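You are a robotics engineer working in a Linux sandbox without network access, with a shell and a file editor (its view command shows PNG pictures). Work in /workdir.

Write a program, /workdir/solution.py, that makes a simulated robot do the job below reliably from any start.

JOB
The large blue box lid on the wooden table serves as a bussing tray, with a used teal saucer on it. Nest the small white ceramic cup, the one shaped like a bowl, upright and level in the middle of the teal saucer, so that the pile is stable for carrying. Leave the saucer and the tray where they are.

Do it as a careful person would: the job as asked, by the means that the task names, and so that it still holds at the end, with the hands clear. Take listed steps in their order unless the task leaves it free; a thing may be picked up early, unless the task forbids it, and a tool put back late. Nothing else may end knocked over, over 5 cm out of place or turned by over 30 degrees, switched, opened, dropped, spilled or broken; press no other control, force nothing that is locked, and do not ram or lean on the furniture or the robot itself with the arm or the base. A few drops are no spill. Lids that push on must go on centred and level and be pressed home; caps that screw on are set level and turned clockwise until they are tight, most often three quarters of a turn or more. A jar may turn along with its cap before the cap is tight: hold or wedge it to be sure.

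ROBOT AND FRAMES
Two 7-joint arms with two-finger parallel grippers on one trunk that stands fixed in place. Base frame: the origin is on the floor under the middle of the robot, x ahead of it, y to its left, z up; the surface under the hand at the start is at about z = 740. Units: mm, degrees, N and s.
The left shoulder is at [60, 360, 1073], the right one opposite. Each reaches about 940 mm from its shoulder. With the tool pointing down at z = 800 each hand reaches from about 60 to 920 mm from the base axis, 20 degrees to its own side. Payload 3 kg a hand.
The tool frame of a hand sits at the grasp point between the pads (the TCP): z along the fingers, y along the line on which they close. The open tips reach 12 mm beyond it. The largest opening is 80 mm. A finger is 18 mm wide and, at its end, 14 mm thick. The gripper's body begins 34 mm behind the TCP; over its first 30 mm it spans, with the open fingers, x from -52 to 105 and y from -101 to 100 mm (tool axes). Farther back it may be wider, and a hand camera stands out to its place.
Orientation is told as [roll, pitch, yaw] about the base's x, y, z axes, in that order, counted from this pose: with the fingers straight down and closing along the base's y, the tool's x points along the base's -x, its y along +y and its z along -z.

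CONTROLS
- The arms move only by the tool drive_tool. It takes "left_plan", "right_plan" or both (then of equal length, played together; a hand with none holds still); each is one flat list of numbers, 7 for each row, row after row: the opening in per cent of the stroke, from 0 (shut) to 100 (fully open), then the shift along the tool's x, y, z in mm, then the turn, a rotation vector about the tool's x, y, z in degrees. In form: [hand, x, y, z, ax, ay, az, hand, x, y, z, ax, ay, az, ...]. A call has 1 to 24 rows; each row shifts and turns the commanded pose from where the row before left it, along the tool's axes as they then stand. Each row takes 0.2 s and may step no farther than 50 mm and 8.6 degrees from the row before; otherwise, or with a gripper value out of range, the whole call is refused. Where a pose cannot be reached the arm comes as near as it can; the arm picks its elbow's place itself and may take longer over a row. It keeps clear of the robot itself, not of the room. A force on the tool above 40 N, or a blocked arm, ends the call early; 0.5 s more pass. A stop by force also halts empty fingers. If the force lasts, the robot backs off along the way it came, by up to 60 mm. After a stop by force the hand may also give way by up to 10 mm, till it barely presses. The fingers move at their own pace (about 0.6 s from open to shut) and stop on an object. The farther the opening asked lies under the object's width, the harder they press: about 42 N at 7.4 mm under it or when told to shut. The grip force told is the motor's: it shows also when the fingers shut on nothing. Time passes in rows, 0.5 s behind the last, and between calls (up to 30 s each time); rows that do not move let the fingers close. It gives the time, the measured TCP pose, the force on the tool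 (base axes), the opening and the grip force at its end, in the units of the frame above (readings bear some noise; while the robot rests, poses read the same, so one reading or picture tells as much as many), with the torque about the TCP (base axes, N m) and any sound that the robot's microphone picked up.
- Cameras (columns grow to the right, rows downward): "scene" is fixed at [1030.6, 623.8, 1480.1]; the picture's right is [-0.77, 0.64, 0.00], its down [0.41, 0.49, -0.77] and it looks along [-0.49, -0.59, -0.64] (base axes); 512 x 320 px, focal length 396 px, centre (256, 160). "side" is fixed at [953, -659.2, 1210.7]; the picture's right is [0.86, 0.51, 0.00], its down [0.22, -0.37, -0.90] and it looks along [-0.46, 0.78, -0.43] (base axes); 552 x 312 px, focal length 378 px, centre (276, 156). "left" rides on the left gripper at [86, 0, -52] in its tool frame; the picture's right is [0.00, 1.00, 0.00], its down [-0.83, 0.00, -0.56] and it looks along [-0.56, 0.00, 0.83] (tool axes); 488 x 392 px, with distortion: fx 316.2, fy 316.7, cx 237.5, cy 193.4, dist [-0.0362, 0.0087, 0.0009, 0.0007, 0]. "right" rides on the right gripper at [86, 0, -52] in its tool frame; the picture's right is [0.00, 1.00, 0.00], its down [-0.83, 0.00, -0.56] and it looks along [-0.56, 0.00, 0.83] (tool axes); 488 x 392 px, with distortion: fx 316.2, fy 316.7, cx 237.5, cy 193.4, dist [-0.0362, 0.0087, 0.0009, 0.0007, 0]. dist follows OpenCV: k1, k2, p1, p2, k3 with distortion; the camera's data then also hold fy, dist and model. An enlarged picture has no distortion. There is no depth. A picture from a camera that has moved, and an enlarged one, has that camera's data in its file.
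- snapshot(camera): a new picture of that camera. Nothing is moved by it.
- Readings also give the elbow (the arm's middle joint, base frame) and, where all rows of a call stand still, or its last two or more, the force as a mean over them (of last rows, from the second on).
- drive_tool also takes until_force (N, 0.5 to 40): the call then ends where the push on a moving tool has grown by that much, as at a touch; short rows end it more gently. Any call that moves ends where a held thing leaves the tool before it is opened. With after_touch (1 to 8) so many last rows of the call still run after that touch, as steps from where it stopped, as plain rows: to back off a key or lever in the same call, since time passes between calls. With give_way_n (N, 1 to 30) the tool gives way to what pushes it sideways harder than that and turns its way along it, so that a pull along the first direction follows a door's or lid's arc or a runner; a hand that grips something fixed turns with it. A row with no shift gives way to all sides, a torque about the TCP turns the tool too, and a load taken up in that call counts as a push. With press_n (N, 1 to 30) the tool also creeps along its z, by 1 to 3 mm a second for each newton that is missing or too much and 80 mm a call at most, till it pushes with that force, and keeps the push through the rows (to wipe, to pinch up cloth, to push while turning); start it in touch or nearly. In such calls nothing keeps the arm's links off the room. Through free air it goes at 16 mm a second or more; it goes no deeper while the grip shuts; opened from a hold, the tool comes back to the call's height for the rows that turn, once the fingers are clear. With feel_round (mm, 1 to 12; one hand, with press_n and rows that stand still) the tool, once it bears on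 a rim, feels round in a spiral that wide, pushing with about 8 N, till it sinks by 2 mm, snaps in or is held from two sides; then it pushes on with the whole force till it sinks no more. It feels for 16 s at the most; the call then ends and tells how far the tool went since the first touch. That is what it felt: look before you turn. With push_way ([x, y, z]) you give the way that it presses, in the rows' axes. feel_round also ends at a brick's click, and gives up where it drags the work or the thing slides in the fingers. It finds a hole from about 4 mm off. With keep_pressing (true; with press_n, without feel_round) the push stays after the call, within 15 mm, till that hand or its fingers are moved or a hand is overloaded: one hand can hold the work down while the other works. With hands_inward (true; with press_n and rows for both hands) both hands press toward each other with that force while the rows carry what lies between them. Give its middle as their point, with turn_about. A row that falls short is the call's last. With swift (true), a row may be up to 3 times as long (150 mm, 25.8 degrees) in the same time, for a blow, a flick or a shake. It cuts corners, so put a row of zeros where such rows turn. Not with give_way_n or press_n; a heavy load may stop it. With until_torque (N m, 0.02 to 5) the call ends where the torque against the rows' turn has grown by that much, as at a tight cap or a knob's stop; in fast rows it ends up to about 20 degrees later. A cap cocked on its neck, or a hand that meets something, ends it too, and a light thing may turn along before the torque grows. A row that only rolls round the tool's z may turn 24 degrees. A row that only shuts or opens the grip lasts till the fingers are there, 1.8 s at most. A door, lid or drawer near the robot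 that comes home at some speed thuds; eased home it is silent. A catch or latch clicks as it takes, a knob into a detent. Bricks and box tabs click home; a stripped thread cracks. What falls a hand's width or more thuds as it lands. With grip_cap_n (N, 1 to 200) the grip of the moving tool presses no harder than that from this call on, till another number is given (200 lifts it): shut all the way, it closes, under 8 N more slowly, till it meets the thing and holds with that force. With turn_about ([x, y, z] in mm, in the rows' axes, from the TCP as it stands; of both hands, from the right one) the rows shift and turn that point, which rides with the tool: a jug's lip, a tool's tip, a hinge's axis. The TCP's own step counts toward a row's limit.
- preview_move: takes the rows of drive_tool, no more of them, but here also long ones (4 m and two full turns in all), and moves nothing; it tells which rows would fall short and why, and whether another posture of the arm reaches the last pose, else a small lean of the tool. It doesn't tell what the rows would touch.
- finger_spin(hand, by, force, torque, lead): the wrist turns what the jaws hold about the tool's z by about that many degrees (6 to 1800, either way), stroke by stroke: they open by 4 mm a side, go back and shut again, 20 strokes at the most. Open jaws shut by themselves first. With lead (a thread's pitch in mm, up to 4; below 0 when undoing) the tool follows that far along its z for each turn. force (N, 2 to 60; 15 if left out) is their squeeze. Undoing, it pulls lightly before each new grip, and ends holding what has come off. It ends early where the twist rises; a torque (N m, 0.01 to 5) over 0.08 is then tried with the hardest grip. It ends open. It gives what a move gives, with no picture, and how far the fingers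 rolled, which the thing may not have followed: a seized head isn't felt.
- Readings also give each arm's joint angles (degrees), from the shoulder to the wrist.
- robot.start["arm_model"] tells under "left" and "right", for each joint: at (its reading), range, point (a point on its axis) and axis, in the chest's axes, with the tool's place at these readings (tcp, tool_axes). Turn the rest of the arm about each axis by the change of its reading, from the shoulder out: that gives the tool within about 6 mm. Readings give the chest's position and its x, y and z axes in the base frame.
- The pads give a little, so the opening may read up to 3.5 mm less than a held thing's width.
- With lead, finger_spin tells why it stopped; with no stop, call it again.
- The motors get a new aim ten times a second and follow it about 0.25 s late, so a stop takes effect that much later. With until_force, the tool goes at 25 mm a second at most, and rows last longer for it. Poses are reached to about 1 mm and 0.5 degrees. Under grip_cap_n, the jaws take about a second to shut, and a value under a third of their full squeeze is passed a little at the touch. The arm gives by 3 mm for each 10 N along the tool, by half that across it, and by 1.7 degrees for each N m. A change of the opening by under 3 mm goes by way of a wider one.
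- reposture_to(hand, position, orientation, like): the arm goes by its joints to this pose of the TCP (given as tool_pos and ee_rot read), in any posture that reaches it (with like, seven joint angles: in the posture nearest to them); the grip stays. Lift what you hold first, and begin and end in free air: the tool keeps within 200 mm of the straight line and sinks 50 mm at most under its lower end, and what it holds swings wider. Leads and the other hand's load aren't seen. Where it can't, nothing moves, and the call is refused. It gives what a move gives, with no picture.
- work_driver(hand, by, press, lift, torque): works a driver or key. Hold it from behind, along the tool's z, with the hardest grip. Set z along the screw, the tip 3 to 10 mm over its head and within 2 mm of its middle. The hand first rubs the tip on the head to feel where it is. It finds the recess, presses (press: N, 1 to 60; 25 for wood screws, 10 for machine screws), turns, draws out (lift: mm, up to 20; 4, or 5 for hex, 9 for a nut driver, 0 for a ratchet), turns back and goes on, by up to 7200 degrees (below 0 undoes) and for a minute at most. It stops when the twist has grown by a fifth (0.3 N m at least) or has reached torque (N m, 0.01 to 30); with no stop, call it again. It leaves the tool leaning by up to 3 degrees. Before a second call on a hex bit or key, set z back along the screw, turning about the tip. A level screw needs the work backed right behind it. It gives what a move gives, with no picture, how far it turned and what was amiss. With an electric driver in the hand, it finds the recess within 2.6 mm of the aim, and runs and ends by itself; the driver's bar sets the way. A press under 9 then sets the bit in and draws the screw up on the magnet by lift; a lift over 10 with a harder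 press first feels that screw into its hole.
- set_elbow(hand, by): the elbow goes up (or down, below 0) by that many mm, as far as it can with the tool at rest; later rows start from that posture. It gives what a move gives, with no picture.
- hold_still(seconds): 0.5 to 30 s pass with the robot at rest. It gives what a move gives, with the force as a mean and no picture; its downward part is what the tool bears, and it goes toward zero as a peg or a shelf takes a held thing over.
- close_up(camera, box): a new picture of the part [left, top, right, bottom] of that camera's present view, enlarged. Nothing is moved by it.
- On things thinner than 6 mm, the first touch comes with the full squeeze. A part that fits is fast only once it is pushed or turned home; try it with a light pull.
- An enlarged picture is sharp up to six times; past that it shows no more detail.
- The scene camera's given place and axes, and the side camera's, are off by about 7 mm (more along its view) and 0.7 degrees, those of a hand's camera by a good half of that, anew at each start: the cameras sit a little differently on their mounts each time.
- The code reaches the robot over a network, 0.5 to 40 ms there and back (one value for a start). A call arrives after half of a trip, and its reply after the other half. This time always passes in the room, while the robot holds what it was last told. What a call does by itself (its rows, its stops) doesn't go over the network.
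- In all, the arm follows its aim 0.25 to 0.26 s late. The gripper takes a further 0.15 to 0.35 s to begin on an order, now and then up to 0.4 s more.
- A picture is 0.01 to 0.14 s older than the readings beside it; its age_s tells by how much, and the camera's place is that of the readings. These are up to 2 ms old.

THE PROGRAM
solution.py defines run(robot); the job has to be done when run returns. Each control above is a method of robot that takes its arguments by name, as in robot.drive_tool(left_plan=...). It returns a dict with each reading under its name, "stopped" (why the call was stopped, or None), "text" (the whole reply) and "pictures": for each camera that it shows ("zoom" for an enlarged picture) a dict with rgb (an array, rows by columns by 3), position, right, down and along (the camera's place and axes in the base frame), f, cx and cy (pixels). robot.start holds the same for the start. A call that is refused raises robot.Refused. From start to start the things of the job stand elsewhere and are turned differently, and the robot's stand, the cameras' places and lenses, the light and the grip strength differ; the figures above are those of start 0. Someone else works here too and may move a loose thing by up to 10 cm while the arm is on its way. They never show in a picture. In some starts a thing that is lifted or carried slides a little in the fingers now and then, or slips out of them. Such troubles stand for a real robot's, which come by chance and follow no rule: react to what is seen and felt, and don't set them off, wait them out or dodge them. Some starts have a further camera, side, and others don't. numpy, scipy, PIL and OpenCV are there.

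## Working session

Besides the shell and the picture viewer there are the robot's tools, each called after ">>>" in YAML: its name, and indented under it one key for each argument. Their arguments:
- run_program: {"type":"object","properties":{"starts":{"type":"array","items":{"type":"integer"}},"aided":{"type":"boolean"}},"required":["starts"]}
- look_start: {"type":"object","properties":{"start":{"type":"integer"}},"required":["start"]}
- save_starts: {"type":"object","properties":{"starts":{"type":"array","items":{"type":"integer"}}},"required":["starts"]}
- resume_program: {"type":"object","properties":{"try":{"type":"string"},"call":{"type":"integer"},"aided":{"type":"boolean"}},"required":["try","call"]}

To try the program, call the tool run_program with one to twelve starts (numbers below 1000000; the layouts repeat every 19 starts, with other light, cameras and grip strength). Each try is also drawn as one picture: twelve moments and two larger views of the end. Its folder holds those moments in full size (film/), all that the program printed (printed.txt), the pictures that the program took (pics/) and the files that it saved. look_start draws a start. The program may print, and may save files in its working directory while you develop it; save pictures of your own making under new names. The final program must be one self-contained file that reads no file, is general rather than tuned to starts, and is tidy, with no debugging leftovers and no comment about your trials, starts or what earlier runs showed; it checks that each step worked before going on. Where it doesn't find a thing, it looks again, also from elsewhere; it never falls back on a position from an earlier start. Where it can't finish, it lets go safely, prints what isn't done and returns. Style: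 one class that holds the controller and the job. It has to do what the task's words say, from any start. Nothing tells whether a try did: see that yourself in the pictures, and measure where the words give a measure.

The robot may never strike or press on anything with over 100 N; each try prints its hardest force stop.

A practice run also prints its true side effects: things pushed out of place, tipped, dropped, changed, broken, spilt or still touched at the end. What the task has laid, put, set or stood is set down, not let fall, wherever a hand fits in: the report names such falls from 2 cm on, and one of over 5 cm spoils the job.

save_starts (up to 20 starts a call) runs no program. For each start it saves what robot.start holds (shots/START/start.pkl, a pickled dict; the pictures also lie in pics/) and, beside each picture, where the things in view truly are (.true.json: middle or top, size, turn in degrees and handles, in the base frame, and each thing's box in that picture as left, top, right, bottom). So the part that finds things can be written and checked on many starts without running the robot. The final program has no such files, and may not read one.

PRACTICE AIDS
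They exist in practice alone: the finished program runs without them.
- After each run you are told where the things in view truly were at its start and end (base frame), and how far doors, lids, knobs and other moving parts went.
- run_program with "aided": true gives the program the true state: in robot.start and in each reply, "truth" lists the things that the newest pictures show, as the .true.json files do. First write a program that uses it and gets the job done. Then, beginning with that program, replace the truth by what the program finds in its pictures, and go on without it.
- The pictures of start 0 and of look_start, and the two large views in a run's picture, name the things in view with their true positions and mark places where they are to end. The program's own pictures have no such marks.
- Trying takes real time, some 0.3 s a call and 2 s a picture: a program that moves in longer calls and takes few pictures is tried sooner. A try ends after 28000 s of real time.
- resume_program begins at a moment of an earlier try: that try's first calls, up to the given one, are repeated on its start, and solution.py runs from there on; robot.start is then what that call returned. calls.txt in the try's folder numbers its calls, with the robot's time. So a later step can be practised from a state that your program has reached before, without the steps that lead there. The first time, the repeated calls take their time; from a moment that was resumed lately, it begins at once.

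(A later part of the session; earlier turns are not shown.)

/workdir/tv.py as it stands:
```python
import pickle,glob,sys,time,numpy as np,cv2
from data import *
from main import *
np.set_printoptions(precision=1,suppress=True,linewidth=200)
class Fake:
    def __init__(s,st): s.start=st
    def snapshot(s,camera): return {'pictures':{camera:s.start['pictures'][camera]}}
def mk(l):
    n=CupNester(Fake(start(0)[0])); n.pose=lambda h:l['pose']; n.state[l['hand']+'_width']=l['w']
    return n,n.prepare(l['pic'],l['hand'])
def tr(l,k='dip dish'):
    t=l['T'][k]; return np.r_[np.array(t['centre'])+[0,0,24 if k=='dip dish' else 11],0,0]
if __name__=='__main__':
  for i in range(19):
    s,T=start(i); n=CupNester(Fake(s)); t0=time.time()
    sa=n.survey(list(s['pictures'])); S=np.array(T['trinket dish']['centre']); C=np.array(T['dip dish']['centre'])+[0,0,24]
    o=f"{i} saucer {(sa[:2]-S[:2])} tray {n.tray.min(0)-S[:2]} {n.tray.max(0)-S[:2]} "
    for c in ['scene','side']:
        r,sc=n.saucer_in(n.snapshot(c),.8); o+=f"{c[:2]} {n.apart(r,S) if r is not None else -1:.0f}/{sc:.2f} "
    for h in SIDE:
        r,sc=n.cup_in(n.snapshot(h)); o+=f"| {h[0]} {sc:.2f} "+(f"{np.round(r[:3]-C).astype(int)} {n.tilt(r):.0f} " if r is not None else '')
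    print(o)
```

```bash
cd /workdir && wc -l main.py && cat main.py
```

```text
768 main.py
"""Nest the white cup in the teal saucer that stands on the blue tray.

The cup is wider than the grippers open, so it is pinched by its rim on the side that faces the arm.
Where no arm reaches both cup and saucer, one hand stands the cup beside the tray for the other.

Units are mm, degrees and N. A pose is (position, tool axes). A rim is [x, y, z, tx, ty]: the middle
of a circle whose axis is (tx, ty, 1).
"""
import cv2
import numpy as np
from scipy.ndimage import map_coordinates
from scipy.spatial.transform import Rotation

def DBG(*a): open("dbg.txt", "a").write(" ".join(str(x).replace("np.float64","").replace("array","") for x in a) + "\n")
UP = np.array([0.0, 0.0, 1.0])
FINGERS_DOWN = np.diag([-1.0, 1.0, -1.0])
SIDE = {"left": 1, "right": -1}
OTHER = {"left": "right", "right": "left"}

# The things. A rim's height is that of its visible edge.
TABLE_Z = 740.0
TRAY_Z = TABLE_Z + 36.0
SAUCER_FLOOR_Z = TRAY_Z + 5.0
SAUCER_RIM_Z = TRAY_Z + 24.0
CUP_RIM_HEIGHT = 49.0
CUP_FOOT_RADIUS = 30.0
CUP_WALL = 2.7
RIM_RADIUS = 54.5           # of cup and saucer alike

# The pinch.
WALL_LEAN = 12.0            # of the cup's wall, from upright
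PINCH_RADIUS = 51.4
PINCH_DEPTH = 7.0
PINCH_OPENING = 45.0        # per cent, on the way to the rim and away from it
HELD_WIDTH = (1.2, 14.0)
TOUCH = 3.0
HAND_POINTS = np.array([[x, y, z] for x in (-9, 9) for y, z in ((-32, 12), (32, 12))]
                       + [[x, y, -34] for x in (-32, 32) for y in (-100, -50, 50, 100)]
                       + [[105, 0, -34], [70, 0, -34]], float)

# The ways.
REACH = 870.0               # level distance from a shoulder to the middle of a pinched cup
VIEW_BACK = 90.0            # the hand looks at the cup from this far behind the pinch
CLEARANCE = 24.0            # under the carried cup
SAG = 16.0                  # allowed for besides, once the cup has slid in the fingers
BESIDE_TRAY = 100.0         # from the tray's edge to the middle of a cup that stands beside it
BESIDE_SAUCER = 118.0       # the same from the saucer's middle
PARKED = (500.0, 480.0, 1060.0)
LOOKOUTS = ((520.0, 260.0, 1090.0), (660.0, 140.0, 1090.0), (620.0, 520.0, 1090.0), (400.0, 200.0, 1090.0))

# What counts as seen, held and done.
SEEN = 0.5
HELD = 0.4
GLIMPSED = 0.25
SLID = 7.0                  # mm or degrees
CENTRED = 3.5
LEVEL = 3.5
LEANING = 5.0
ROUNDS = 24

# The map on which pictures are laid.
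GRID_ORIGIN = np.array([300.0, -800.0])
GRID_STEP = 3.0
GRID_SHAPE = (300, 534)


class CupNester:
    class Unfinished(Exception):
        """The job cannot be taken further."""

    def __init__(self, robot):
        self.robot = robot
        self.state = dict(robot.start)
        self.fixed_cameras = [name for name in robot.start["pictures"] if name not in SIDE]
        chest = np.array(robot.start["chest position"])
        self.shoulder = {hand: chest + robot.start["arm_model"][hand]["point"][0] for hand in SIDE}
        self.opening = {hand: 100.0 for hand in SIDE}
        self.camera_shift = {}      # per hand: the camera's true place less its given one, in tool axes
        self.tray = None            # outline
        self.saucer = None

    # ------------------------------------------------------------------ geometry

    @staticmethod
    def unit(vector):
        return vector / np.linalg.norm(vector)

    @staticmethod
    def turn(vector):
        return Rotation.from_rotvec(vector, degrees=True).as_matrix()

    @staticmethod
    def apart(a, b):
        return np.hypot(a[0] - b[0], a[1] - b[1])

    @staticmethod
    def level_rim(place, z):
        return np.array([place[0], place[1], z, 0.0, 0.0])

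    @staticmethod
    def tilt(rim):
        return np.degrees(np.arctan(np.hypot(rim[3], rim[4])))

    @staticmethod
    def spread(across, height, tilt):
        """The covariance of a rim that is known to within so many mm and degrees."""
        return np.diag([across, across, height, np.radians(tilt), np.radians(tilt)]) ** 2

    def axis(self, rim):
        return self.unit(np.array([rim[3], rim[4], 1.0]))

    def spokes(self, rim):
        axis = self.axis(rim)
        first = self.unit(np.cross([0.0, 1.0, 0.0], axis))
        angles = np.radians(np.arange(0, 360, 2))[:, None]
        return np.cos(angles) * first + np.sin(angles) * np.cross(axis, first)

    def foot(self, cup):
        return cup[:3] - CUP_RIM_HEIGHT * self.axis(cup)

    def off_tray(self, place):
        """The distance to the tray's edge; below zero on the tray."""
        return -cv2.pointPolygonTest(self.tray, (float(place[0]), float(place[1])), True)

    def surface_z(self, place):
        """The height of what lies under a place, with a small margin round the tray and the saucer."""
        if self.apart(place, self.saucer) < RIM_RADIUS + 4:
            return SAUCER_RIM_Z + 2
        return TRAY_Z if self.off_tray(place) < 6 else TABLE_Z

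    def standing_z(self, place):
        """The height of the cup's foot when it stands level at a place, or None where it cannot."""
        from_saucer = self.apart(place, self.saucer)
        if from_saucer < 20:
            return SAUCER_FLOOR_Z
        if self.off_tray(place) > RIM_RADIUS:
            return TABLE_Z
        if self.off_tray(place) < -CUP_FOOT_RADIUS and from_saucer > 2 * RIM_RADIUS - 4:
            return TRAY_Z
        return None

    def pinch_pose(self, hand, cup, swing=0.0, lean=WALL_LEAN):
        """The pose that pinches the cup's wall where it faces the shoulder, or `swing` degrees from there."""
        axis = self.axis(cup)
        toward = (self.shoulder[hand] - cup[:3]) * [1, 1, 0]
        outward = self.turn(swing * axis) @ self.unit(toward - (toward @ axis) * axis)
        cos, sin = np.cos(np.radians(lean)), np.sin(np.radians(lean))
        z = -cos * axis - sin * outward
        y = -SIDE[hand] * (cos * outward - sin * axis)
        return cup[:3] + PINCH_RADIUS * outward - PINCH_DEPTH * axis, np.column_stack([np.cross(y, z), y, z])

    def pinched_cup(self, hand, pose):
        """The rim of a cup that sits in the hand as it should; the reverse of pinch_pose."""
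        position, axes = pose
        cos, sin = np.cos(np.radians(WALL_LEAN)), np.sin(np.radians(WALL_LEAN))
        y, z = -SIDE[hand] * axes[:, 1], axes[:, 2]
        outward, axis = cos * y - sin * z, -sin * y - cos * z
        return np.r_[position - PINCH_RADIUS * outward + PINCH_DEPTH * axis, axis[:2] / axis[2]]

    def backed(self, pose, distance, roll=0.0):
        position, axes = pose
        return position - distance * axes[:, 2], axes @ self.turn(roll * UP)

    # ------------------------------------------------------------------ arms

    def pose(self, hand):
        turn = Rotation.from_euler("xyz", self.state[hand + "_ee_rot"], degrees=True).as_matrix()
        return np.array(self.state[hand + "_tool_pos"]), turn @ FINGERS_DOWN

    def rows(self, hand, poses, step, turn_step=8.0):
        position, axes = self.pose(hand)
        rows = []
        for target, target_axes in poses:
            shift = target - position
            turn = Rotation.from_matrix(axes.T @ target_axes).as_rotvec(degrees=True)
            count = int(np.ceil(max(np.linalg.norm(shift) / step, np.linalg.norm(turn) / turn_step, 1)))
            for _ in range(count):
                rows.append([self.opening[hand], *(axes.T @ shift / count), *(turn / count)])
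                axes = axes @ self.turn(turn / count)
            position = target
        return rows

    def drive(self, hand, rows, **options):
        """Play rows; gives why they were stopped, or None."""
        for first in range(0, len(rows), 24):
            plan = np.ravel(rows[first:first + 24]).astype(float).tolist()
            self.state.update(self.robot.drive_tool(**{hand + "_plan": plan}, **options))
            if self.state["stopped"]:
                return self.state["stopped"]
        return None

    def still_rows(self, hand, count):
        return [[self.opening[hand], 0, 0, 0, 0, 0, 0]] * count

    def in_reach(self, hand, poses):
        plan = np.ravel(self.rows(hand, poses, step=400.0, turn_step=45.0)).tolist()
        return "fall short" not in self.robot.preview_move(**{hand + "_plan": plan})["text"]

    def is_at(self, hand, pose, within=4.0):
        position, axes = self.pose(hand)
        turn = np.degrees(Rotation.from_matrix(axes.T @ pose[1]).magnitude())
        return np.linalg.norm(position - pose[0]) < within and turn < within

    def move(self, hand, poses, step=40.0):
        """Go through poses in free air, settle, and make up what is missing; tells whether the hand got there."""
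        for way, rest in ((poses, 2), ([], 5), (poses[-1:], 5)):
            if self.drive(hand, self.rows(hand, way, step) + self.still_rows(hand, rest)):
                DBG("move stopped", hand, self.state["stopped"], np.round(self.pose(hand)[0]))
                return False
            if self.is_at(hand, poses[-1], within=3.0):
                return True
            DBG("move off", hand, len(way), np.round(poses[-1][0]), np.round(self.pose(hand)[0] - poses[-1][0], 1), np.degrees(Rotation.from_matrix(self.pose(hand)[1].T @ poses[-1][1]).magnitude()).round(1), self.state[hand + "_joint angles"], self.state["t"])
        return self.is_at(hand, poses[-1])

    def feel_toward(self, hand, pose, force):
        """Go slowly toward a pose; tells whether something was touched on the way."""
        stopped = self.drive(hand, self.rows(hand, [pose], step=3.0), until_force=force)
        DBG("feel", stopped and stopped[:70], np.round(self.pose(hand)[0] - pose[0], 1), self.state[hand + "_ft_force"])
        return bool(stopped)

    def set_fingers(self, hand, opening):
        self.opening[hand] = opening
        self.drive(hand, self.still_rows(hand, 4))

    def go_high(self, hand, place):
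        """Bring an empty hand, open and pointing down, to a place high over its own side of the table."""
        target = (np.array(place) * [1, SIDE[hand], 1], FINGERS_DOWN)
        if self.is_at(hand, target):
            return
        position, axes = self.pose(hand)
        inward = self.unit((self.shoulder[hand] - position) * [1, 1, 0])
        rise = max(TABLE_Z + 220 - position[2], 0)
        self.opening[hand] = 100.0
        if not self.move(hand, [(position + rise * (UP + 0.3 * inward), axes), target]):
            self.repose(hand, target)

    def repose(self, hand, pose):
        angles = Rotation.from_matrix(pose[1] @ FINGERS_DOWN.T).as_euler("xyz", degrees=True)
        self.state.update(self.robot.reposture_to(hand=hand, position=pose[0].tolist(), orientation=angles.tolist(),
                                                  like=self.robot.start[hand + "_joint angles"]))
        if not self.is_at(hand, pose):
            raise self.Unfinished(f"the {hand} arm is blocked")

    # ------------------------------------------------------------------ cameras

    @staticmethod
    def project(picture, points):
        """Pixels and depths of points in the base frame."""
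        rays = points - picture["position"]
        depth = np.maximum(rays @ picture["along"], 1.0)
        x, y = rays @ picture["right"] / depth, rays @ picture["down"] / depth
        if "dist" in picture:
            k1, k2, p1, p2, k3 = picture["dist"]
            r2 = np.minimum(x * x + y * y, 2.0)
            gain = 1 + r2 * (k1 + r2 * (k2 + r2 * k3))
            x, y = (x * gain + 2 * p1 * x * y + p2 * (r2 + 2 * x * x),
                    y * gain + 2 * p2 * x * y + p1 * (r2 + 2 * y * y))
        pixels = np.stack([picture["cx"] + picture["f"] * x,
                           picture["cy"] + picture.get("fy", picture["f"]) * y], axis=-1)
        return pixels - 0.5, depth

    @staticmethod
    def sample(image, pixels, order=1):
        return map_coordinates(image, [pixels[..., 1], pixels[..., 0]], order=order, mode="constant")

    def prepare(self, picture, camera):
        """Add to a picture its colour measures and the mask of what the fingers leave in view."""
        picture = dict(picture, camera=camera)
        rgb = cv2.GaussianBlur(picture["rgb"].astype(np.float32), (0, 0), 0.8) + 4.0
        red, green, blue = rgb[..., 0], rgb[..., 1], rgb[..., 2]
        low, high = rgb.min(axis=2), rgb.max(axis=2)
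        green_blue = (green - blue) / (green + blue)
        teal = np.minimum(0.28 - np.abs(green_blue), (green - red) / (green + red))
        white = (1.5 * low - 0.5 * high) / np.median(high)
        picture["edges"] = {"cup": white / 0.12, "saucer": teal / 0.1}
        picture["masks"] = {"cup": (low > 0.79 * high) & (white > 0.4),
                            "saucer": teal > 0.14,
                            "tray": (green_blue < -0.16) & (blue > 1.6 * red)}
        picture["view"] = np.pad(np.ones(np.subtract(low.shape, 6), np.uint8), 3)
        if camera in SIDE:
            position, axes = self.pose(camera)
            picture["position"] = picture["position"] + axes @ self.camera_shift.get(camera, np.zeros(3))
            inner = self.state[camera + "_width"] / 2
            margin = 1.5 if camera in self.camera_shift else 6.0
            for side in (-1, 1):
                corners = np.array([[x, side * (inner + y), z] for x in (-9 - margin, 9 + margin)
                                    for y, z in ((-margin, 12), (17 + margin, 12), (-margin, -34), (34 + margin, -34))])
                pixels = self.project(picture, position + corners @ axes.T)[0]
                cv2.fillConvexPoly(picture["view"], cv2.convexHull(pixels.round().astype(np.int32)), 0)
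        return picture

    def snapshot(self, camera):
        return self.prepare(self.robot.snapshot(camera=camera)["pictures"][camera], camera)

    def close_up(self, picture, rim):
        """A new, enlarged picture of the surroundings of a rim."""
        (middle,), (depth,) = self.project(picture, rim[None, :3])
        size = np.array(picture["rgb"].shape[1::-1])
        half = np.minimum(size / size[1] * 1.6 * RIM_RADIUS * picture["f"] / depth, size / 2)
        middle = np.clip(middle, half, size - half)
        box = [int(value) for value in np.r_[middle - half, middle + half]]
        reply = self.robot.close_up(camera=picture["camera"], box=box)
        return self.prepare(reply["pictures"]["zoom"], picture["camera"])

    def top_view(self, picture, names, z):
        """The view mask and colour masks of a picture, laid on the map at height z."""
        cells = np.moveaxis(np.indices(GRID_SHAPE), 0, -1) * GRID_STEP + GRID_ORIGIN
        pixels = self.project(picture, np.dstack([cells, np.full(GRID_SHAPE, z)]))[0]
        pixels = np.clip(pixels, -10, 10000).astype(np.float32)
        layers = [picture["view"]] + [picture["masks"][name] * picture["view"] for name in names]
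        return [cv2.remap(layer.astype(np.float32), pixels, None, cv2.INTER_LINEAR) for layer in layers]

    # ------------------------------------------------------------------ rims in pictures

    @staticmethod
< truncated lines 318-494 >
...")
        return found

    def calibrate(self, hand, view):
        """Find how the hand's camera sits on its mount: the cup must keep its place as the wrist rolls."""
        cups, axes = [], []
        for roll in (80.0, 40.0, 0.0):
            if not self.move(hand, [self.backed(view, 0, -SIDE[hand] * roll)]):
                return
            cup, score = self.cup_in(self.snapshot(hand))
            DBG("roll", roll, round(score, 2), None if cup is None else (np.round(cup[:3], 1), round(self.tilt(cup), 1)))
            if score > SEEN and self.tilt(cup) < LEANING:
                cups.append(cup[:3])
                axes.append(self.pose(hand)[1])
        if len(cups) < 3:
            return
        foot_z = self.standing_z(cups[-1])
        if foot_z is None:
            foot_z = min((TABLE_Z, TRAY_Z), key=lambda z: abs(z + CUP_RIM_HEIGHT - cups[-1][2]))
        terms = np.vstack([np.hstack([np.eye(3)[:, :2], -tool_axes]) for tool_axes in axes])
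        seen = np.ravel(np.array(cups) - (foot_z + CUP_RIM_HEIGHT) * UP)
        solution = np.linalg.lstsq(terms, seen, rcond=None)[0]
        DBG("calib", hand, np.round(solution, 1), np.abs(terms @ solution - seen).max().round(2))
        if np.abs(terms @ solution - seen).max() < 2.5 and np.abs(solution[2:]).max() < 18:
            self.camera_shift[hand] = solution[2:]

    def held_cup(self, hand):
        """The rim of the cup in the hand, or None if the picture does not show it about where it was pinched."""
        position, axes = self.pose(hand)

        def cup_after(slide, twist):
            return self.pinched_cup(hand, (position + axes @ slide, axes @ self.turn(twist)))

        rest = np.zeros(3)
        proper = cup_after(rest, rest)
        play = np.array([cup_after(slide, rest) for slide in np.diag([1.0, 0.5, 4.0])]
                        + [cup_after(rest, twist) for twist in np.diag([1.0, 1.0, 1.5])]) - proper
        cup, score = self.fit_rim(self.snapshot(hand), "cup", proper, play.T @ play, search=6.0, share=0.1)
        DBG("held", round(score, 2), np.round(cup[:3] - proper[:3], 1), round(self.tilt(cup - proper), 1), self.state[hand + "_width"])
        shifted = max(np.linalg.norm(cup[:3] - proper[:3]), self.tilt(cup - proper)) > SLID
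        return None if shifted or score < HELD else cup

    # ------------------------------------------------------------------ handling the cup

    def holds(self, hand):
        return self.opening[hand] == 0 and HELD_WIDTH[0] < self.state[hand + "_width"] < HELD_WIDTH[1]

    def reaches(self, hand, place):
        return self.apart(self.shoulder[hand], place) < REACH

    def choose_hand(self, cup):
        """The hand that reaches both the cup and the saucer, else the one nearer to the cup."""
        hand = min(SIDE, key=lambda h: max(self.apart(self.shoulder[h], place) for place in (cup, self.saucer)))
        if self.reaches(hand, cup) and self.reaches(hand, self.saucer):
            return hand
        return min(SIDE, key=lambda h: self.apart(self.shoulder[h], cup))

    def choose_pinch(self, hand, cup):
        """A pinch that is in reach and keeps the hand off the table, the tray and the saucer, or None."""
        beyond = max(self.apart(self.shoulder[hand], cup) - REACH - 5, 0)
        for lean in (min(WALL_LEAN + 0.35 * beyond, 30.0), 30.0):
            for swing in (0, 25, -25, 50, -50, 75, -75):
                pose = self.pinch_pose(hand, cup, swing * SIDE[hand], lean)
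                clear = all(point[2] > self.surface_z(point) + 4 for point in pose[0] + HAND_POINTS @ pose[1].T)
                if clear and pose[1][2, 2] < -0.8 and self.in_reach(hand, [self.backed(pose, VIEW_BACK), pose]):
                    return pose
        return None

    def inspect(self, hand, cup):
        """Bring the hand over the cup's mouth; gives the cup as seen from there, or None, and the picture."""
        self.go_high(OTHER[hand], PARKED)
        self.opening[hand] = PINCH_OPENING
        leaning_pinch = self.choose_pinch(hand, cup) if self.tilt(cup) > 2 * LEANING else None
        position, axes = self.backed(leaning_pinch or self.pinch_pose(hand, self.level_rim(cup, cup[2])), VIEW_BACK)
        beyond = max(self.apart(self.shoulder[hand], cup) - REACH - 15, 0)
        view = position + beyond * self.unit((self.shoulder[hand] - position) * [1, 1, 0]), axes
        if hand not in self.camera_shift and not leaning_pinch:
            self.calibrate(hand, view)
        if not self.is_at(hand, view) and not self.move(hand, [view]):
            self.go_high(hand, PARKED)
            return None, None
        picture = self.snapshot(hand)
        cup, score = self.cup_in(picture, [cup])
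        return (cup if score > SEEN else None), picture

    def is_nested(self, cup, picture):
        """Whether the cup sits level in the middle of the saucer, whose edge shows beside it."""
        if self.apart(cup, self.saucer) > 2 * RIM_RADIUS:
            return False
        guesses = [self.saucer, self.level_rim(cup, SAUCER_RIM_Z)]
        saucer, score = self.saucer_in(picture, 0.7, guesses)
        DBG("crescent", round(score, 2), np.round(saucer[:3], 1), np.round(self.foot(cup), 1))
        if score < 0.15:
            return False
        self.saucer = self.level_rim(saucer, SAUCER_RIM_Z)
        foot = self.foot(cup)
        print(f"The cup is {self.apart(cup, saucer):.1f} mm from the saucer's middle and tilts {self.tilt(cup):.1f} degrees.")
        return self.apart(cup, saucer) < CENTRED and self.tilt(cup) < LEVEL and abs(foot[2] - SAUCER_FLOOR_Z) < 6

    def pick(self, hand, cup):
        """Pinch the cup's rim; tells whether it is between the fingers."""
        if self.tilt(cup) < LEANING:
            foot_z = self.standing_z(cup)
            cup = self.level_rim(cup, foot_z + CUP_RIM_HEIGHT if foot_z in (TABLE_Z, TRAY_Z) else cup[2])
        pinch = self.choose_pinch(hand, cup)
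        if pinch is None:
            raise self.Unfinished("the cup is out of reach")
        if not self.move(hand, [self.backed(pinch, VIEW_BACK - 15), self.backed(pinch, 32)], step=20.0):
            return False
        if self.feel_toward(hand, pinch, TOUCH + 1) and not self.is_at(hand, pinch):
            return False
        self.drive(hand, self.still_rows(hand, 1))
        seen, score = self.fit_rim(self.snapshot(hand), "cup", cup, self.spread(5, 2, 1.5), share=0.1)
        DBG("open", round(score, 2), np.round(seen[:3] - cup[:3], 1), np.round(self.pose(hand)[0] - pinch[0], 1))
        if score < GLIMPSED or self.apart(seen, cup) > 8:
            return False
        self.set_fingers(hand, 0.0)
        return self.holds(hand)

    def let_go(self, hand):
        self.set_fingers(hand, PINCH_OPENING)
        if self.state[hand + "_width"] < 25:
            self.set_fingers(hand, PINCH_OPENING)
        self.move(hand, [self.backed(self.pose(hand), VIEW_BACK)], step=15.0)

    def set_down(self, hand, foot_z):
        """Lower the cup until it stands, at about that height, and let go."""
        for beyond in (8.0, 20.0):
            position, axes = self.pose(hand)
            height = self.foot(self.pinched_cup(hand, (position, axes)))[2] - foot_z
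            if not self.holds(hand) or self.feel_toward(hand, (position - (height + beyond) * UP, axes), TOUCH):
                break
        self.let_go(hand)

    def carrying_z(self, place):
        """The height for the cup's foot over a place: low, with ramps up to the tray and over the saucer."""
        return CLEARANCE + max(TABLE_Z,
                               TRAY_Z - max(self.off_tray(place) - RIM_RADIUS - 5, 0),
                               SAUCER_RIM_Z + 2 - max(self.apart(place, self.saucer) - BESIDE_SAUCER + 26, 0))

    def carry(self, hand, corners, sag):
        """Carry the cup, level, by way of these places."""
        here, poses = self.pinched_cup(hand, self.pose(hand))[:2], []
        for corner in corners:
            count = int(self.apart(here, corner) / 18) + 1
            for place in np.linspace(here, corner[:2], count + 1)[1:]:
                cup = self.level_rim(place, self.carrying_z(place) + sag + CUP_RIM_HEIGHT)
                poses.append(self.pinch_pose(hand, cup))
            here = corner[:2]
        if not self.move(hand, poses, step=26.0) and self.holds(hand):
            raise self.Unfinished("the way of the cup is blocked")

    def beside_tray(self, cup):
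        """The place next to the tray, on the cup's side of it, from which a hand can take it to the saucer."""
        place = np.array([self.tray[:, 0].mean(), self.saucer[1]])
        while self.off_tray(place) < BESIDE_TRAY:
            place[1] += 2.0 if cup[1] > self.saucer[1] else -2.0
        while max(self.apart(self.shoulder[hand], place) for hand in SIDE) > REACH - 12 \
                and place[0] > self.tray[:, 0].min() + RIM_RADIUS:
            place[0] -= 2.0
        return place

    def next_leg(self, hand, cup):
        """The corners of the next stretch toward the saucer; none when this hand has done its part."""
        from_saucer = self.apart(cup, self.saucer)
        beside = self.beside_tray(cup)
        passes_on = not self.reaches(hand, self.saucer)
        if passes_on and self.apart(cup, beside) < 6:
            return []
        if passes_on or abs(cup[1] - self.saucer[1]) > abs(beside[1] - self.saucer[1]) + 25:
            return [np.array([beside[0], cup[1]]), beside]
        if from_saucer > BESIDE_SAUCER + 25:
            return [self.saucer[:2] + BESIDE_SAUCER * self.unit(cup[:2] - self.saucer[:2])]
        return [self.saucer[:2]] if from_saucer > 6 else []

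    def centre_over_saucer(self, hand, cup):
        """Measure the saucer under the held cup and bring the cup's foot over its middle; tells if it is."""
        saucer, score = self.saucer_in(self.snapshot(hand), 0.7, [self.saucer])
        DBG("hover", round(score, 2), np.round(saucer[:3], 1), np.round(self.foot(cup), 1))
        if score < GLIMPSED:
            before = self.saucer
            if self.survey([OTHER[hand]] + self.fixed_cameras) is before:
                raise self.Unfinished("the saucer is not where it was")
            return False
        self.saucer = self.level_rim(saucer, SAUCER_RIM_Z)
        shift = (saucer[:3] - self.foot(cup)) * [1, 1, 0]
        if self.apart(saucer, self.pinched_cup(hand, self.pose(hand))) > 30:
            return False
        position, axes = self.pose(hand)
        return self.move(hand, [(position + shift - (CLEARANCE - 4) * UP, axes)], step=8.0)

    def deliver(self, hand):
        """Take the pinched cup as far toward the saucer as this hand and its hold allow, and stand it there."""
        position, axes = self.pose(hand)
        cup = self.pinched_cup(hand, (position, axes))
        lowest = self.foot(cup)[2] - CUP_FOOT_RADIUS * np.sin(np.radians(self.tilt(cup)))
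        lift = max(self.carrying_z(cup) - lowest, CLEARANCE / 2)
        self.move(hand, [(position + lift * UP, axes)], step=8.0)
        for _ in range(12):
            if not self.holds(hand):
                print("The cup slipped out of the fingers.")
                break
            seen = self.held_cup(hand)
            cup = self.pinched_cup(hand, self.pose(hand)) if seen is None else seen
            support = self.standing_z(cup)
            if seen is None and support in (TABLE_Z, TRAY_Z):
                print("The cup slid in the fingers; standing it down for a new hold.")
                return self.set_down(hand, support)
            if support == TABLE_Z and self.off_tray(cup) < 1.5 * BESIDE_TRAY:
                self.survey(self.fixed_cameras)
            leg = self.next_leg(hand, cup)
            if leg:
                self.carry(hand, leg, SAG if seen is None else 0.0)
            elif not self.reaches(hand, self.saucer):
                return self.set_down(hand, TABLE_Z)
            elif self.centre_over_saucer(hand, cup):
                return self.set_down(hand, SAUCER_FLOOR_Z)
        return self.release_safely(hand)

    def release_safely(self, hand):
        """Stand a held cup on the nearest place where it stands level, and open the hand."""
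        if not self.holds(hand):
            return self.let_go(hand)
        here = self.pinched_cup(hand, self.pose(hand))[:2]
        ways = [here + size * np.array([np.cos(way), np.sin(way)])
                for size in range(0, 160, 20) for way in np.radians(np.arange(90, 450, 90))]
        place = next((way for way in ways if self.standing_z(way) is not None and self.reaches(hand, way)), here)
        position, axes = self.pose(hand)
        rise = max(self.carrying_z(place) - self.carrying_z(here), 0) * UP
        self.move(hand, [(position + rise, axes), (position + rise + np.r_[place - here, 0], axes)], step=15.0)
        return self.set_down(hand, self.standing_z(place) or TABLE_Z)

    # ------------------------------------------------------------------ the job

    def nest_cup(self):
        self.search(lambda hands: self.survey(hands + self.fixed_cameras), "the saucer on its tray")
        expected = None
        for _ in range(ROUNDS):
            if expected is None:
                expected = self.search(self.spot_cup, "the upright cup")
            hand = self.choose_hand(expected)
            cup, picture = self.inspect(hand, expected)
            DBG("inspect", hand, np.round(expected[:3], 1), None if cup is None else (np.round(cup[:3], 1), round(self.tilt(cup), 1)), np.round(self.saucer[:2], 1), round(self.state["t"], 1))
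            if cup is None or self.apart(cup, expected) > 25 or self.tilt(cup - expected) > 15:
                print("The cup is not where it was; looking again.")
                expected = cup
                continue
            if self.is_nested(cup, picture):
                self.go_high(hand, (cup[0] - 170, SIDE[hand] * cup[1], PARKED[2]))
                expected = self.spot_cup([hand])
                DBG("last", None if expected is None else np.round(expected[:3], 1))
                if expected is not None and self.apart(expected, cup) < 12:
                    return
                continue
            self.survey(self.fixed_cameras)
            if self.pick(hand, cup):
                self.deliver(hand)
            else:
                print("The rim is not between the fingers; looking again.")
                self.let_go(hand)
            seen, score = self.cup_in(self.snapshot(hand))
            expected = seen if score > SEEN else None
        raise self.Unfinished("the cup did not get to sit in the saucer")

    def run(self):
        try:
            self.nest_cup()
            print("Done: the cup is nested in the saucer.")
        except (self.Unfinished, self.robot.Refused) as reason:
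            print(f"Not done: the cup is not nested in the saucer, as {reason}.")
            for hand in SIDE:
                if self.opening[hand] == 0:
                    self.release_safely(hand)


def run(robot):
    CupNester(robot).run()
```

```bash
cd /workdir && ls; ls runs | tail -20; cat runs/012_start14/dbg.txt | head -80; cat data.py; cat t4.py; cat ov.py
```

```text
col.py
data.py
droptest.py
lib.py
m.py
main.py
main_v0.py
mont.py
ov.py
pics
prof.py
runs
shots
show.py
solution.py
start0
t2.py
t3.py
t4.py
t5.py
tab.py
tv.py
010_start10
010_start16
010_start18
010_start3
010_start4
010_start6
010_start8
010_start9
011_start1
011_start14
011_start15
011_start16
011_start7
011_start8
012_start1
012_start14
012_start15
012_start16
012_start7
012_start8
=== trial 0 126
roll 80.0 0.92 (([676.5, 198.5, 785.8]), (1.3))
roll 40.0 0.95 (([677.5, 200.5, 786.2]), (1.2))
roll 0.0 0.96 (([677.3, 202.5, 787.1]), (0.9))
calib right [674.  200.7  -0.9   3.1  -3. ] 0.43
inspect right [670.9 204.  795.6] (([673.9, 200.8, 789.3]), (0.8)) [ 696.  -205.4] 13.4
feel None [ 0.1  0.5 -0.2] [0.3, 0.6, -0.1]
open 0.74 [ 0.5 -0.5 -0.2] [ 0.   0.4 -0.2]
held 0.18 [-0.5  0.3  0.6] 0.3 3.6
PRINT The cup slid in the fingers; standing it down for a new hold.
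feel stopped in row 11 (right hand): the force on the tool changed by as mu [0.8 0.6 7.5] [-0.2, 0.2, 0.2]
inspect right [673.2 202.1 789.2] (([673.2, 202. , 789.5]), (0.9)) [ 696.  -205.4] 31.2
feel None [ 0.3 -0.1  0.4] [-0.2, -0.7, -0.2]
open 0.73 [ 0.6 -0.2 -0.2] [ 0.3 -0.1  0.6]
held 0.16 [-0.3  0.4 -0.6] 0.3 3.1
PRINT The cup slid in the fingers; standing it down for a new hold.
feel stopped in row 10 (right hand): the force on the tool changed by as mu [ 0.7 -0.1  8.9] [0.0, -0.2, -1.7]
inspect right [672.4 203.  789.2] (([672.4, 203.1, 789.1]), (1.0)) [ 696.  -205.4] 48.5
feel None [0.5 0.6 0.6] [-0.9, 0.4, -0.1]
open 0.76 [ 0.5 -0.5 -0.1] [0.6 0.5 0.8]
held 0.16 [-0.2  0.4 -1.1] 0.3 2.6
PRINT The cup slid in the fingers; standing it down for a new hold.
feel stopped in row 11 (right hand): the force on the tool changed by as mu [ 0.2 -0.2  8.7] [0.4, 0.7, -0.3]
inspect right [671.9 204.4 789.2] (([671.9, 204.3, 789.3]), (0.9)) [ 696.  -205.4] 66.0
feel None [ 0.6 -0.1  1. ] [1.0, 0.1, -0.1]
open 0.75 [ 0.6 -0.7 -0.2] [ 0.6 -0.2  1.1]
held 0.22 [-0.1  0.3 -1.1] 0.2 2.3
PRINT The cup slid in the fingers; standing it down for a new hold.
feel stopped in row 11 (right hand): the force on the tool changed by as mu [1.  0.2 7.9] [0.2, 0.7, 1.1]
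inspect right [672.5 204.6 789.3] (([672.5, 204.5, 789.3]), (1.0)) [ 696.  -205.4] 83.6
feel None [0.9 0.2 0. ] [0.4, 0.5, 0.5]
open 0.71 [ 0.6 -0.7 -0.1] [ 0.9 -0.   0. ]
held 0.15 [ 0.1 -0.1 -0.1] 0.7 2.5
PRINT The cup slid in the fingers; standing it down for a new hold.
feel stopped in row 11 (right hand): the force on the tool changed by as mu [0.7 0.6 7.9] [0.3, -0.3, -0.5]
inspect right [672.1 205.2 789.4] (([672.1, 205.1, 789.4]), (1.0)) [ 696.  -205.4] 101.2
feel None [-0.3 -0.1  0. ] [0.1, -0.7, 0.2]
open 0.72 [ 0.7 -0.5 -0.1] [-0.2 -0.1  0.1]
held 0.23 [ 0.1  0.4 -1.8] 0.2 2.7
PRINT The cup slid in the fingers; standing it down for a new hold.
feel stopped in row 10 (right hand): the force on the tool changed by as mu [ 0.4 -0.1  8.5] [0.0, -0.4, -0.1]
inspect right [672.3 204.5 789.2] (([672.3, 204.6, 789.2]), (1.0)) [ 696.  -205.4] 118.8
feel None [ 0.  -0.3  0.6] [-0.2, -0.3, 0.0]
open 0.75 [ 0.5 -0.3 -0. ] [ 0.1 -0.3  0.8]
held 0.16 [ 0.3  0.3 -2.3] 0.3 2.6
PRINT The cup slid in the fingers; standing it down for a new hold.
feel stopped in row 10 (right hand): the force on the tool changed by as mu [0.5 0.  9. ] [-0.3, 0.4, 0.6]
TRUTH FAILED dip  [672.0, 205.0, 765.0] 0 trin [700.0, -200.0, 789.0] 0 box  [700.0, -200.0, 758.0] 0
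import json,glob,pickle,numpy as np,cv2
from PIL import Image
def load(p):
    c=json.load(open(p+'.json')); c={k:np.array(v) if isinstance(v,list) else v for k,v in c.items()}; c['rgb']=np.array(Image.open(p+'.png').convert('RGB')); return c
def start(i):
    s=pickle.load(open(f'shots/{i}/start.pkl','rb')); T={}
    for f in glob.glob(f'shots/{i}/pics/*.true.json'):
        for t in json.load(open(f))['things']: T[t['name']]=t
    return s,T
from ov import *
def logs(st):
    L=pickle.load(open(f'runs/006_start{st}/log.pkl','rb')); sh={}
    for l in L:
        if l['tag']=='view' and l['hand'] not in sh:
            n,p=mk(l); r,_=n.cup_in(p); sh[l['hand']]=l['pose'][1].T@(tr(l)[:3]-r[:3])
    return L,sh
def mk2(l,sh):
    n=CupNester(Fake(start(0)[0])); n.pose=lambda h:l['pose']; n.state[l['hand']+'_width']=l['w']; n.camera_shift=sh
    p=n.prepare(l['pic'],l['hand']); n.snapshot=lambda h:p
    return n,p
if __name__=='__main__':
  ims=[]
  for st in [1,2,6,8,11,13]:
    L,sh=logs(st); print('---',st,sh)
    for l in L:
        if l['tag'] in ('lifted','carry1','carry3','carry5','down') and l['w']>1:
            n,p=mk2(l,sh); T=l['T'].get('dip dish')
            C=tr(l); proper=n.pinched_cup(l['hand'],l['pose'])
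            r=n.held_cup(l['hand'])
            sc=n.last_score
            print(f"{l['tag']:6s} {l['hand']:5s} w {l['w']:.1f} sc {sc:.2f}",(f"seen-proper {r[:3]-proper[:3]} tilt {n.tilt(r-proper):.1f}" if r is not None else None),'true-proper',C[:3]-proper[:3],T.get('tilt'))
            if l['hand']=='right' and l['tag'] in('lifted','carry5') : ims.append(overlay(n,p,[r if r is not None else proper],1))
  ims=ims[:12]+[np.zeros_like(ims[0])]*(12-len(ims))
  Image.fromarray(np.vstack([np.hstack(ims[k:k+4]) for k in (0,4,8)])).save('/tmp/a.png')
from tv import *
from PIL import Image
def overlay(n,p,rims,S=2,kind='cup'):
    im=p['rgb'].copy(); im[p['view']==0]=im[p['view']==0]//2+np.array([60,0,0],np.uint8)
    im=cv2.resize(im,None,fx=S,fy=S,interpolation=cv2.INTER_CUBIC)
    for r in rims:
        if r is None: continue
        px,_,_,seen=n.outline(p,r)
        for u,s in list(zip((px+.5)*S,seen))[::2]: cv2.circle(im,(int(u[0]),int(u[1])),1,(255,0,0) if s else (255,255,0),-1)
    return im
if __name__=='__main__':
  ims=[]
  for i in (7,18):
    s,T=start(i); n=CupNester(Fake(s)); p=n.snapshot('right'); ims.append(overlay(n,p,[n.cup_in(p)[0]]))
  Image.fromarray(np.hstack(ims)).save('/tmp/a.png')
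```

```bash
cd /workdir && sed -n 316,496p main.py; cat tv.py
```

```text
    def ring_mean(layer, inner, outer):
        span = int(outer / GRID_STEP) + 1
        distance = np.hypot(*np.mgrid[-span:span + 1, -span:span + 1]) * GRID_STEP
        kernel = ((distance >= inner) & (distance <= outer)).astype(np.float32)
        return cv2.filter2D(layer, -1, kernel / kernel.sum(), borderType=cv2.BORDER_CONSTANT)

    def discs(self, picture, kind, z):
        """Level rims at height z that are filled with the colour of the cup or the saucer, best first."""
        view, colour, tray = self.top_view(picture, [kind, "tray"], z)
        disc, band = (0, RIM_RADIUS - 4), (RIM_RADIUS + 3, RIM_RADIUS + 18)
        disc_seen, band_seen = self.ring_mean(view, *disc) + 0.02, self.ring_mean(view, *band) + 0.02
        filled = self.ring_mean(colour, *disc) / disc_seen
        score = (filled - self.ring_mean(colour, *band) / band_seen) * (disc_seen > 0.45)
        if kind == "saucer":
            score *= self.ring_mean(tray, *band) > 0.25 * band_seen
        else:
            score *= filled > 0.7
        found = []
        while len(found) < 3 and score.max() > 0.25:
            cell = np.unravel_index(score.argmax(), GRID_SHAPE)
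            found.append(self.level_rim(GRID_ORIGIN + GRID_STEP * np.array(cell), z))
            cv2.circle(score, (int(cell[1]), int(cell[0])), int(RIM_RADIUS / GRID_STEP), 0, -1)
        return found

    def outline(self, picture, rim):
        """The edge of a rim in a picture: pixels, outward normals, pixels per mm, and which are in view."""
        pixels, depth = self.project(picture, rim[:3] + RIM_RADIUS * self.spokes(rim))
        tangent = np.roll(pixels, -1, axis=0) - np.roll(pixels, 1, axis=0)
        normal = tangent[:, ::-1] * [1, -1] / (np.linalg.norm(tangent, axis=1, keepdims=True) + 1e-9)
        normal *= np.sign(np.sum(normal * (pixels - pixels.mean(axis=0))))
        return pixels, normal, picture["f"] / depth, self.sample(picture["view"], pixels, 0) > 0

    def contrast(self, picture, kind, rim, shifts):
        """How clear an edge lies at each point of a rim's outline, shifted outward by so many pixels.

        Where the cup's outer wall shows, it may be as white as the rim, so the rim's inner edge counts too.
        Where only a sliver of that wall shows, the inner edge alone counts.
        """
        pixels, normal, scale, _ = self.outline(picture, rim)
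        step = np.maximum(0.5 * scale, 1.1)[:, None]

        def fall(shift):
            inside, outside = (self.sample(picture["edges"][kind], pixels[:, None] + at[..., None] * normal[:, None])
                               for at in (shift - step, shift + step))
            return inside - outside

        if kind != "cup":
            return fall(shifts)
        spokes = self.spokes(rim)
        sight = picture["position"] - rim[:3] - RIM_RADIUS * spokes
        wall = spokes - np.tan(np.radians(WALL_LEAN)) * self.axis(rim)
        facing = np.sum(wall * sight, axis=1, keepdims=True) / np.linalg.norm(sight, axis=1, keepdims=True)
        outer, inner = fall(shifts), -fall(shifts - CUP_WALL * scale[:, None])
        return np.where(facing < 0, outer, np.where(facing < 0.35, inner, inner + outer))

    def fit_rim(self, picture, kind, guess, covariance, search=8.0, share=0.7):
        """Fit a rim to the edges in a picture, near a guess.

        Gives the rim and a score, which is 1 when all that is in view of it lies on a clear edge and that
        is at least the given share of the whole rim.
        """
        rim, stiffness = guess, np.linalg.inv(covariance)
        offsets = np.linspace(-1, 1, 49)
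        nudges = np.diag([0.1, 0.1, 0.1, 0.002, 0.002])
        for width in np.geomspace(search, 1.5, 7):
            pixels, normal, scale, seen = self.outline(picture, rim)
            if seen.sum() < 8:
                return guess, 0.0
            shifts = offsets * np.maximum(width * scale, 2.5)[:, None]
            contrast = self.contrast(picture, kind, rim, shifts)
            contrast *= self.sample(picture["view"], pixels[:, None] + shifts[..., None] * normal[:, None], 0)
            best = np.arange(len(pixels)), np.argmax(np.sqrt(contrast.clip(0)) * (1 - 0.5 * offsets ** 2), axis=1)
            miss, trust = -shifts[best] / scale, np.clip(2 * contrast[best], 0, 1) * seen
            nudged = np.array([self.outline(picture, trial)[0] for trial in rim + nudges])
            slope = np.sum((nudged - pixels) * normal, axis=2).T / scale[:, None] / nudges.diagonal()
            change = np.zeros(5)
            for softness in (1.0, 0.5, 0.25, 0.25):
                weight = trust / (1 + ((miss + slope @ change) / (softness * width)) ** 2) ** 2
                change = -np.linalg.solve(slope.T @ (weight[:, None] * slope) + stiffness,
                                          slope.T @ (weight * miss) + stiffness @ (rim - guess))
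            rim = rim + change
        seen = self.outline(picture, rim)[3]
        contrast = self.contrast(picture, kind, rim, np.zeros((len(seen), 1))).clip(-1, 1)
        return rim, contrast[seen].sum() / max(seen.sum(), share * len(seen))

    def best_rim(self, picture, kind, guesses, covariance, **options):
        fits = [self.fit_rim(picture, kind, guess, covariance, **options) for guess in guesses]
        return max(fits, key=lambda fit: fit[1], default=(None, 0.0))

    def could_be_cup(self, picture, rim):
        """Whether a rim is white all over its inside and lies where a cup within reach can have its rim."""
        points = rim[:3] + RIM_RADIUS * np.vstack([part * self.spokes(rim) for part in (0.25, 0.5, 0.7, 0.85)])
        pixels = self.project(picture, points)[0]
        seen = self.sample(picture["view"], pixels, 0) > 0
        white = self.sample(picture["masks"]["cup"].astype(np.uint8), pixels, 0)[seen]
        facing = self.unit(picture["position"] - rim[:3]) @ self.axis(rim)
        standing_z = self.standing_z(rim)
        lowest, highest = (standing_z, standing_z) if standing_z else (TABLE_Z, SAUCER_RIM_Z)
        return (seen.mean() > 0.3 and white.mean() > 0.75 and self.tilt(rim) < 50 and facing > 0.5
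                and lowest - 20 < self.foot(rim)[2] < highest + 25
                and min(self.apart(self.shoulder[hand], rim) for hand in SIDE) < REACH + 100)

    def cup_in(self, picture, known=()):
        """The rim of the cup in a picture, with its score, wherever it stands or leans."""
        def best(guesses, covariance, search):
            fits = [self.fit_rim(picture, "cup", guess, covariance, search) for guess in guesses]
            fits = [(rim, score - self.tilt(rim) / 200) for rim, score in fits if self.could_be_cup(picture, rim)]
            return max(fits, key=lambda fit: fit[1], default=(None, 0.0))

        discs = [disc for z in (TABLE_Z, TRAY_Z) for disc in self.discs(picture, "cup", z + CUP_RIM_HEIGHT)]
        guesses = [disc for disc in discs if self.could_be_cup(picture, disc)] + list(known)
        cup, score = best(guesses, self.spread(15, 15, 8), 8.0)
        if guesses and score < 0.75:
            tilts = [(0, 0)] + [(size * np.cos(way), size * np.sin(way))
                                for size in (0.25, 0.6) for way in np.radians(np.arange(0, 360, 60))]
            middles = [rim[:3] for rim in (guesses[0], cup) if rim is not None]
            leaning = best([np.r_[middle, tilt] for middle in middles for tilt in tilts], self.spread(20, 20, 20), 12.0)
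            if leaning[1] > score:
                cup, score = leaning
        return cup, score

    def saucer_in(self, picture, share, known=()):
        guesses = list(known) + self.discs(picture, "saucer", SAUCER_RIM_Z)
        return self.best_rim(picture, "saucer", guesses, self.spread(15, 1.5, 0.5), search=12.0, share=share)

    # ------------------------------------------------------------------ finding things

    def tray_in(self, pictures, saucer):
        """The outline of the blue patch round the saucer, by a vote of the pictures, or None."""
        votes, voters = np.zeros(GRID_SHAPE), np.zeros(GRID_SHAPE)
        for picture in pictures:
            views = [self.top_view(picture, ["tray", "saucer"], z) for z in (TABLE_Z + 4, TRAY_Z)]
            weight = 3.0 if picture["camera"] in SIDE else 1.0
            votes += weight * np.minimum(*[blue + teal for _, blue, teal in views])
            voters += weight * np.minimum(*[view for view, _, _ in views])
        patch = cv2.morphologyEx((votes > 0.45 * voters + 0.01).astype(np.uint8), cv2.MORPH_OPEN, np.ones((3, 3)))
        row, column = ((saucer[:2] - GRID_ORIGIN) / GRID_STEP).astype(int)
        cv2.circle(patch, (int(column), int(row)), int((RIM_RADIUS + 10) / GRID_STEP), 1, -1)
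        labels = cv2.connectedComponents(patch)[1]
        cells = np.argwhere(labels == labels[row, column]) * GRID_STEP + GRID_ORIGIN
        box = cv2.minAreaRect(cells.astype(np.float32))
        return cv2.boxPoints(box) if max(box[1]) > 4 * RIM_RADIUS else None

    def survey(self, cameras):
        """Look for the saucer and the tray, and take note of them if they are new or have been moved."""
        pictures = [self.snapshot(camera) for camera in cameras]
        fits = [(*self.saucer_in(picture, 0.8), picture["camera"] in SIDE) for picture in pictures]
        saucer, score, _ = max(fits, key=lambda fit: fit[1] + (fit[2] and fit[1] > SEEN))
        if score > SEEN and (self.saucer is None or self.apart(saucer, self.saucer) > 35):
            tray = self.tray_in(pictures, saucer)
            if tray is not None:
                self.saucer, self.tray = self.level_rim(saucer, SAUCER_RIM_Z), tray
        return self.saucer

    def spot_cup(self, hands):
        """The cup as one of these hands sees it from where it is, or None."""
        pictures = [self.snapshot(hand) for hand in hands]
        fits = [(*self.cup_in(picture), picture) for picture in pictures]
        for cup, score, picture in sorted(fits, key=lambda fit: -fit[1]):
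            if score > GLIMPSED:
                enlarged = self.close_up(picture, cup)
                cup, score = self.fit_rim(enlarged, "cup", cup, self.spread(10, 6, 8), search=5.0)
                if score > SEEN and self.could_be_cup(enlarged, cup):
                    return cup
        return None

    def search(self, look, name):
        """Look from where the hands are, then from one lookout after another."""
        found = look(list(SIDE))
        for place in LOOKOUTS:
            for hand in SIDE:
                if found is None:
                    self.go_high(OTHER[hand], PARKED)
                    self.go_high(hand, place)
                    found = look([hand])
        if found is None:
            raise self.Unfinished(f"{name} is nowhere to be seen")
        return found

    def calibrate(self, hand, view):
        """Find how the hand's camera sits on its mount: the cup must keep its place as the wrist rolls."""
import pickle,glob,sys,time,numpy as np,cv2
from data import *
from main import *
np.set_printoptions(precision=1,suppress=True,linewidth=200)
class Fake:
    def __init__(s,st): s.start=st
    def snapshot(s,camera): return {'pictures':{camera:s.start['pictures'][camera]}}
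def mk(l):
    n=CupNester(Fake(start(0)[0])); n.pose=lambda h:l['pose']; n.state[l['hand']+'_width']=l['w']
    return n,n.prepare(l['pic'],l['hand'])
def tr(l,k='dip dish'):
    t=l['T'][k]; return np.r_[np.array(t['centre'])+[0,0,24 if k=='dip dish' else 11],0,0]
if __name__=='__main__':
  for i in range(19):
    s,T=start(i); n=CupNester(Fake(s)); t0=time.time()
    sa=n.survey(list(s['pictures'])); S=np.array(T['trinket dish']['centre']); C=np.array(T['dip dish']['centre'])+[0,0,24]
    o=f"{i} saucer {(sa[:2]-S[:2])} tray {n.tray.min(0)-S[:2]} {n.tray.max(0)-S[:2]} "
    for c in ['scene','side']:
        r,sc=n.saucer_in(n.snapshot(c),.8); o+=f"{c[:2]} {n.apart(r,S) if r is not None else -1:.0f}/{sc:.2f} "
    for h in SIDE:
        r,sc=n.cup_in(n.snapshot(h)); o+=f"| {h[0]} {sc:.2f} "+(f"{np.round(r[:3]-C).astype(int)} {n.tilt(r):.0f} " if r is not None else '')
    print(o)
```

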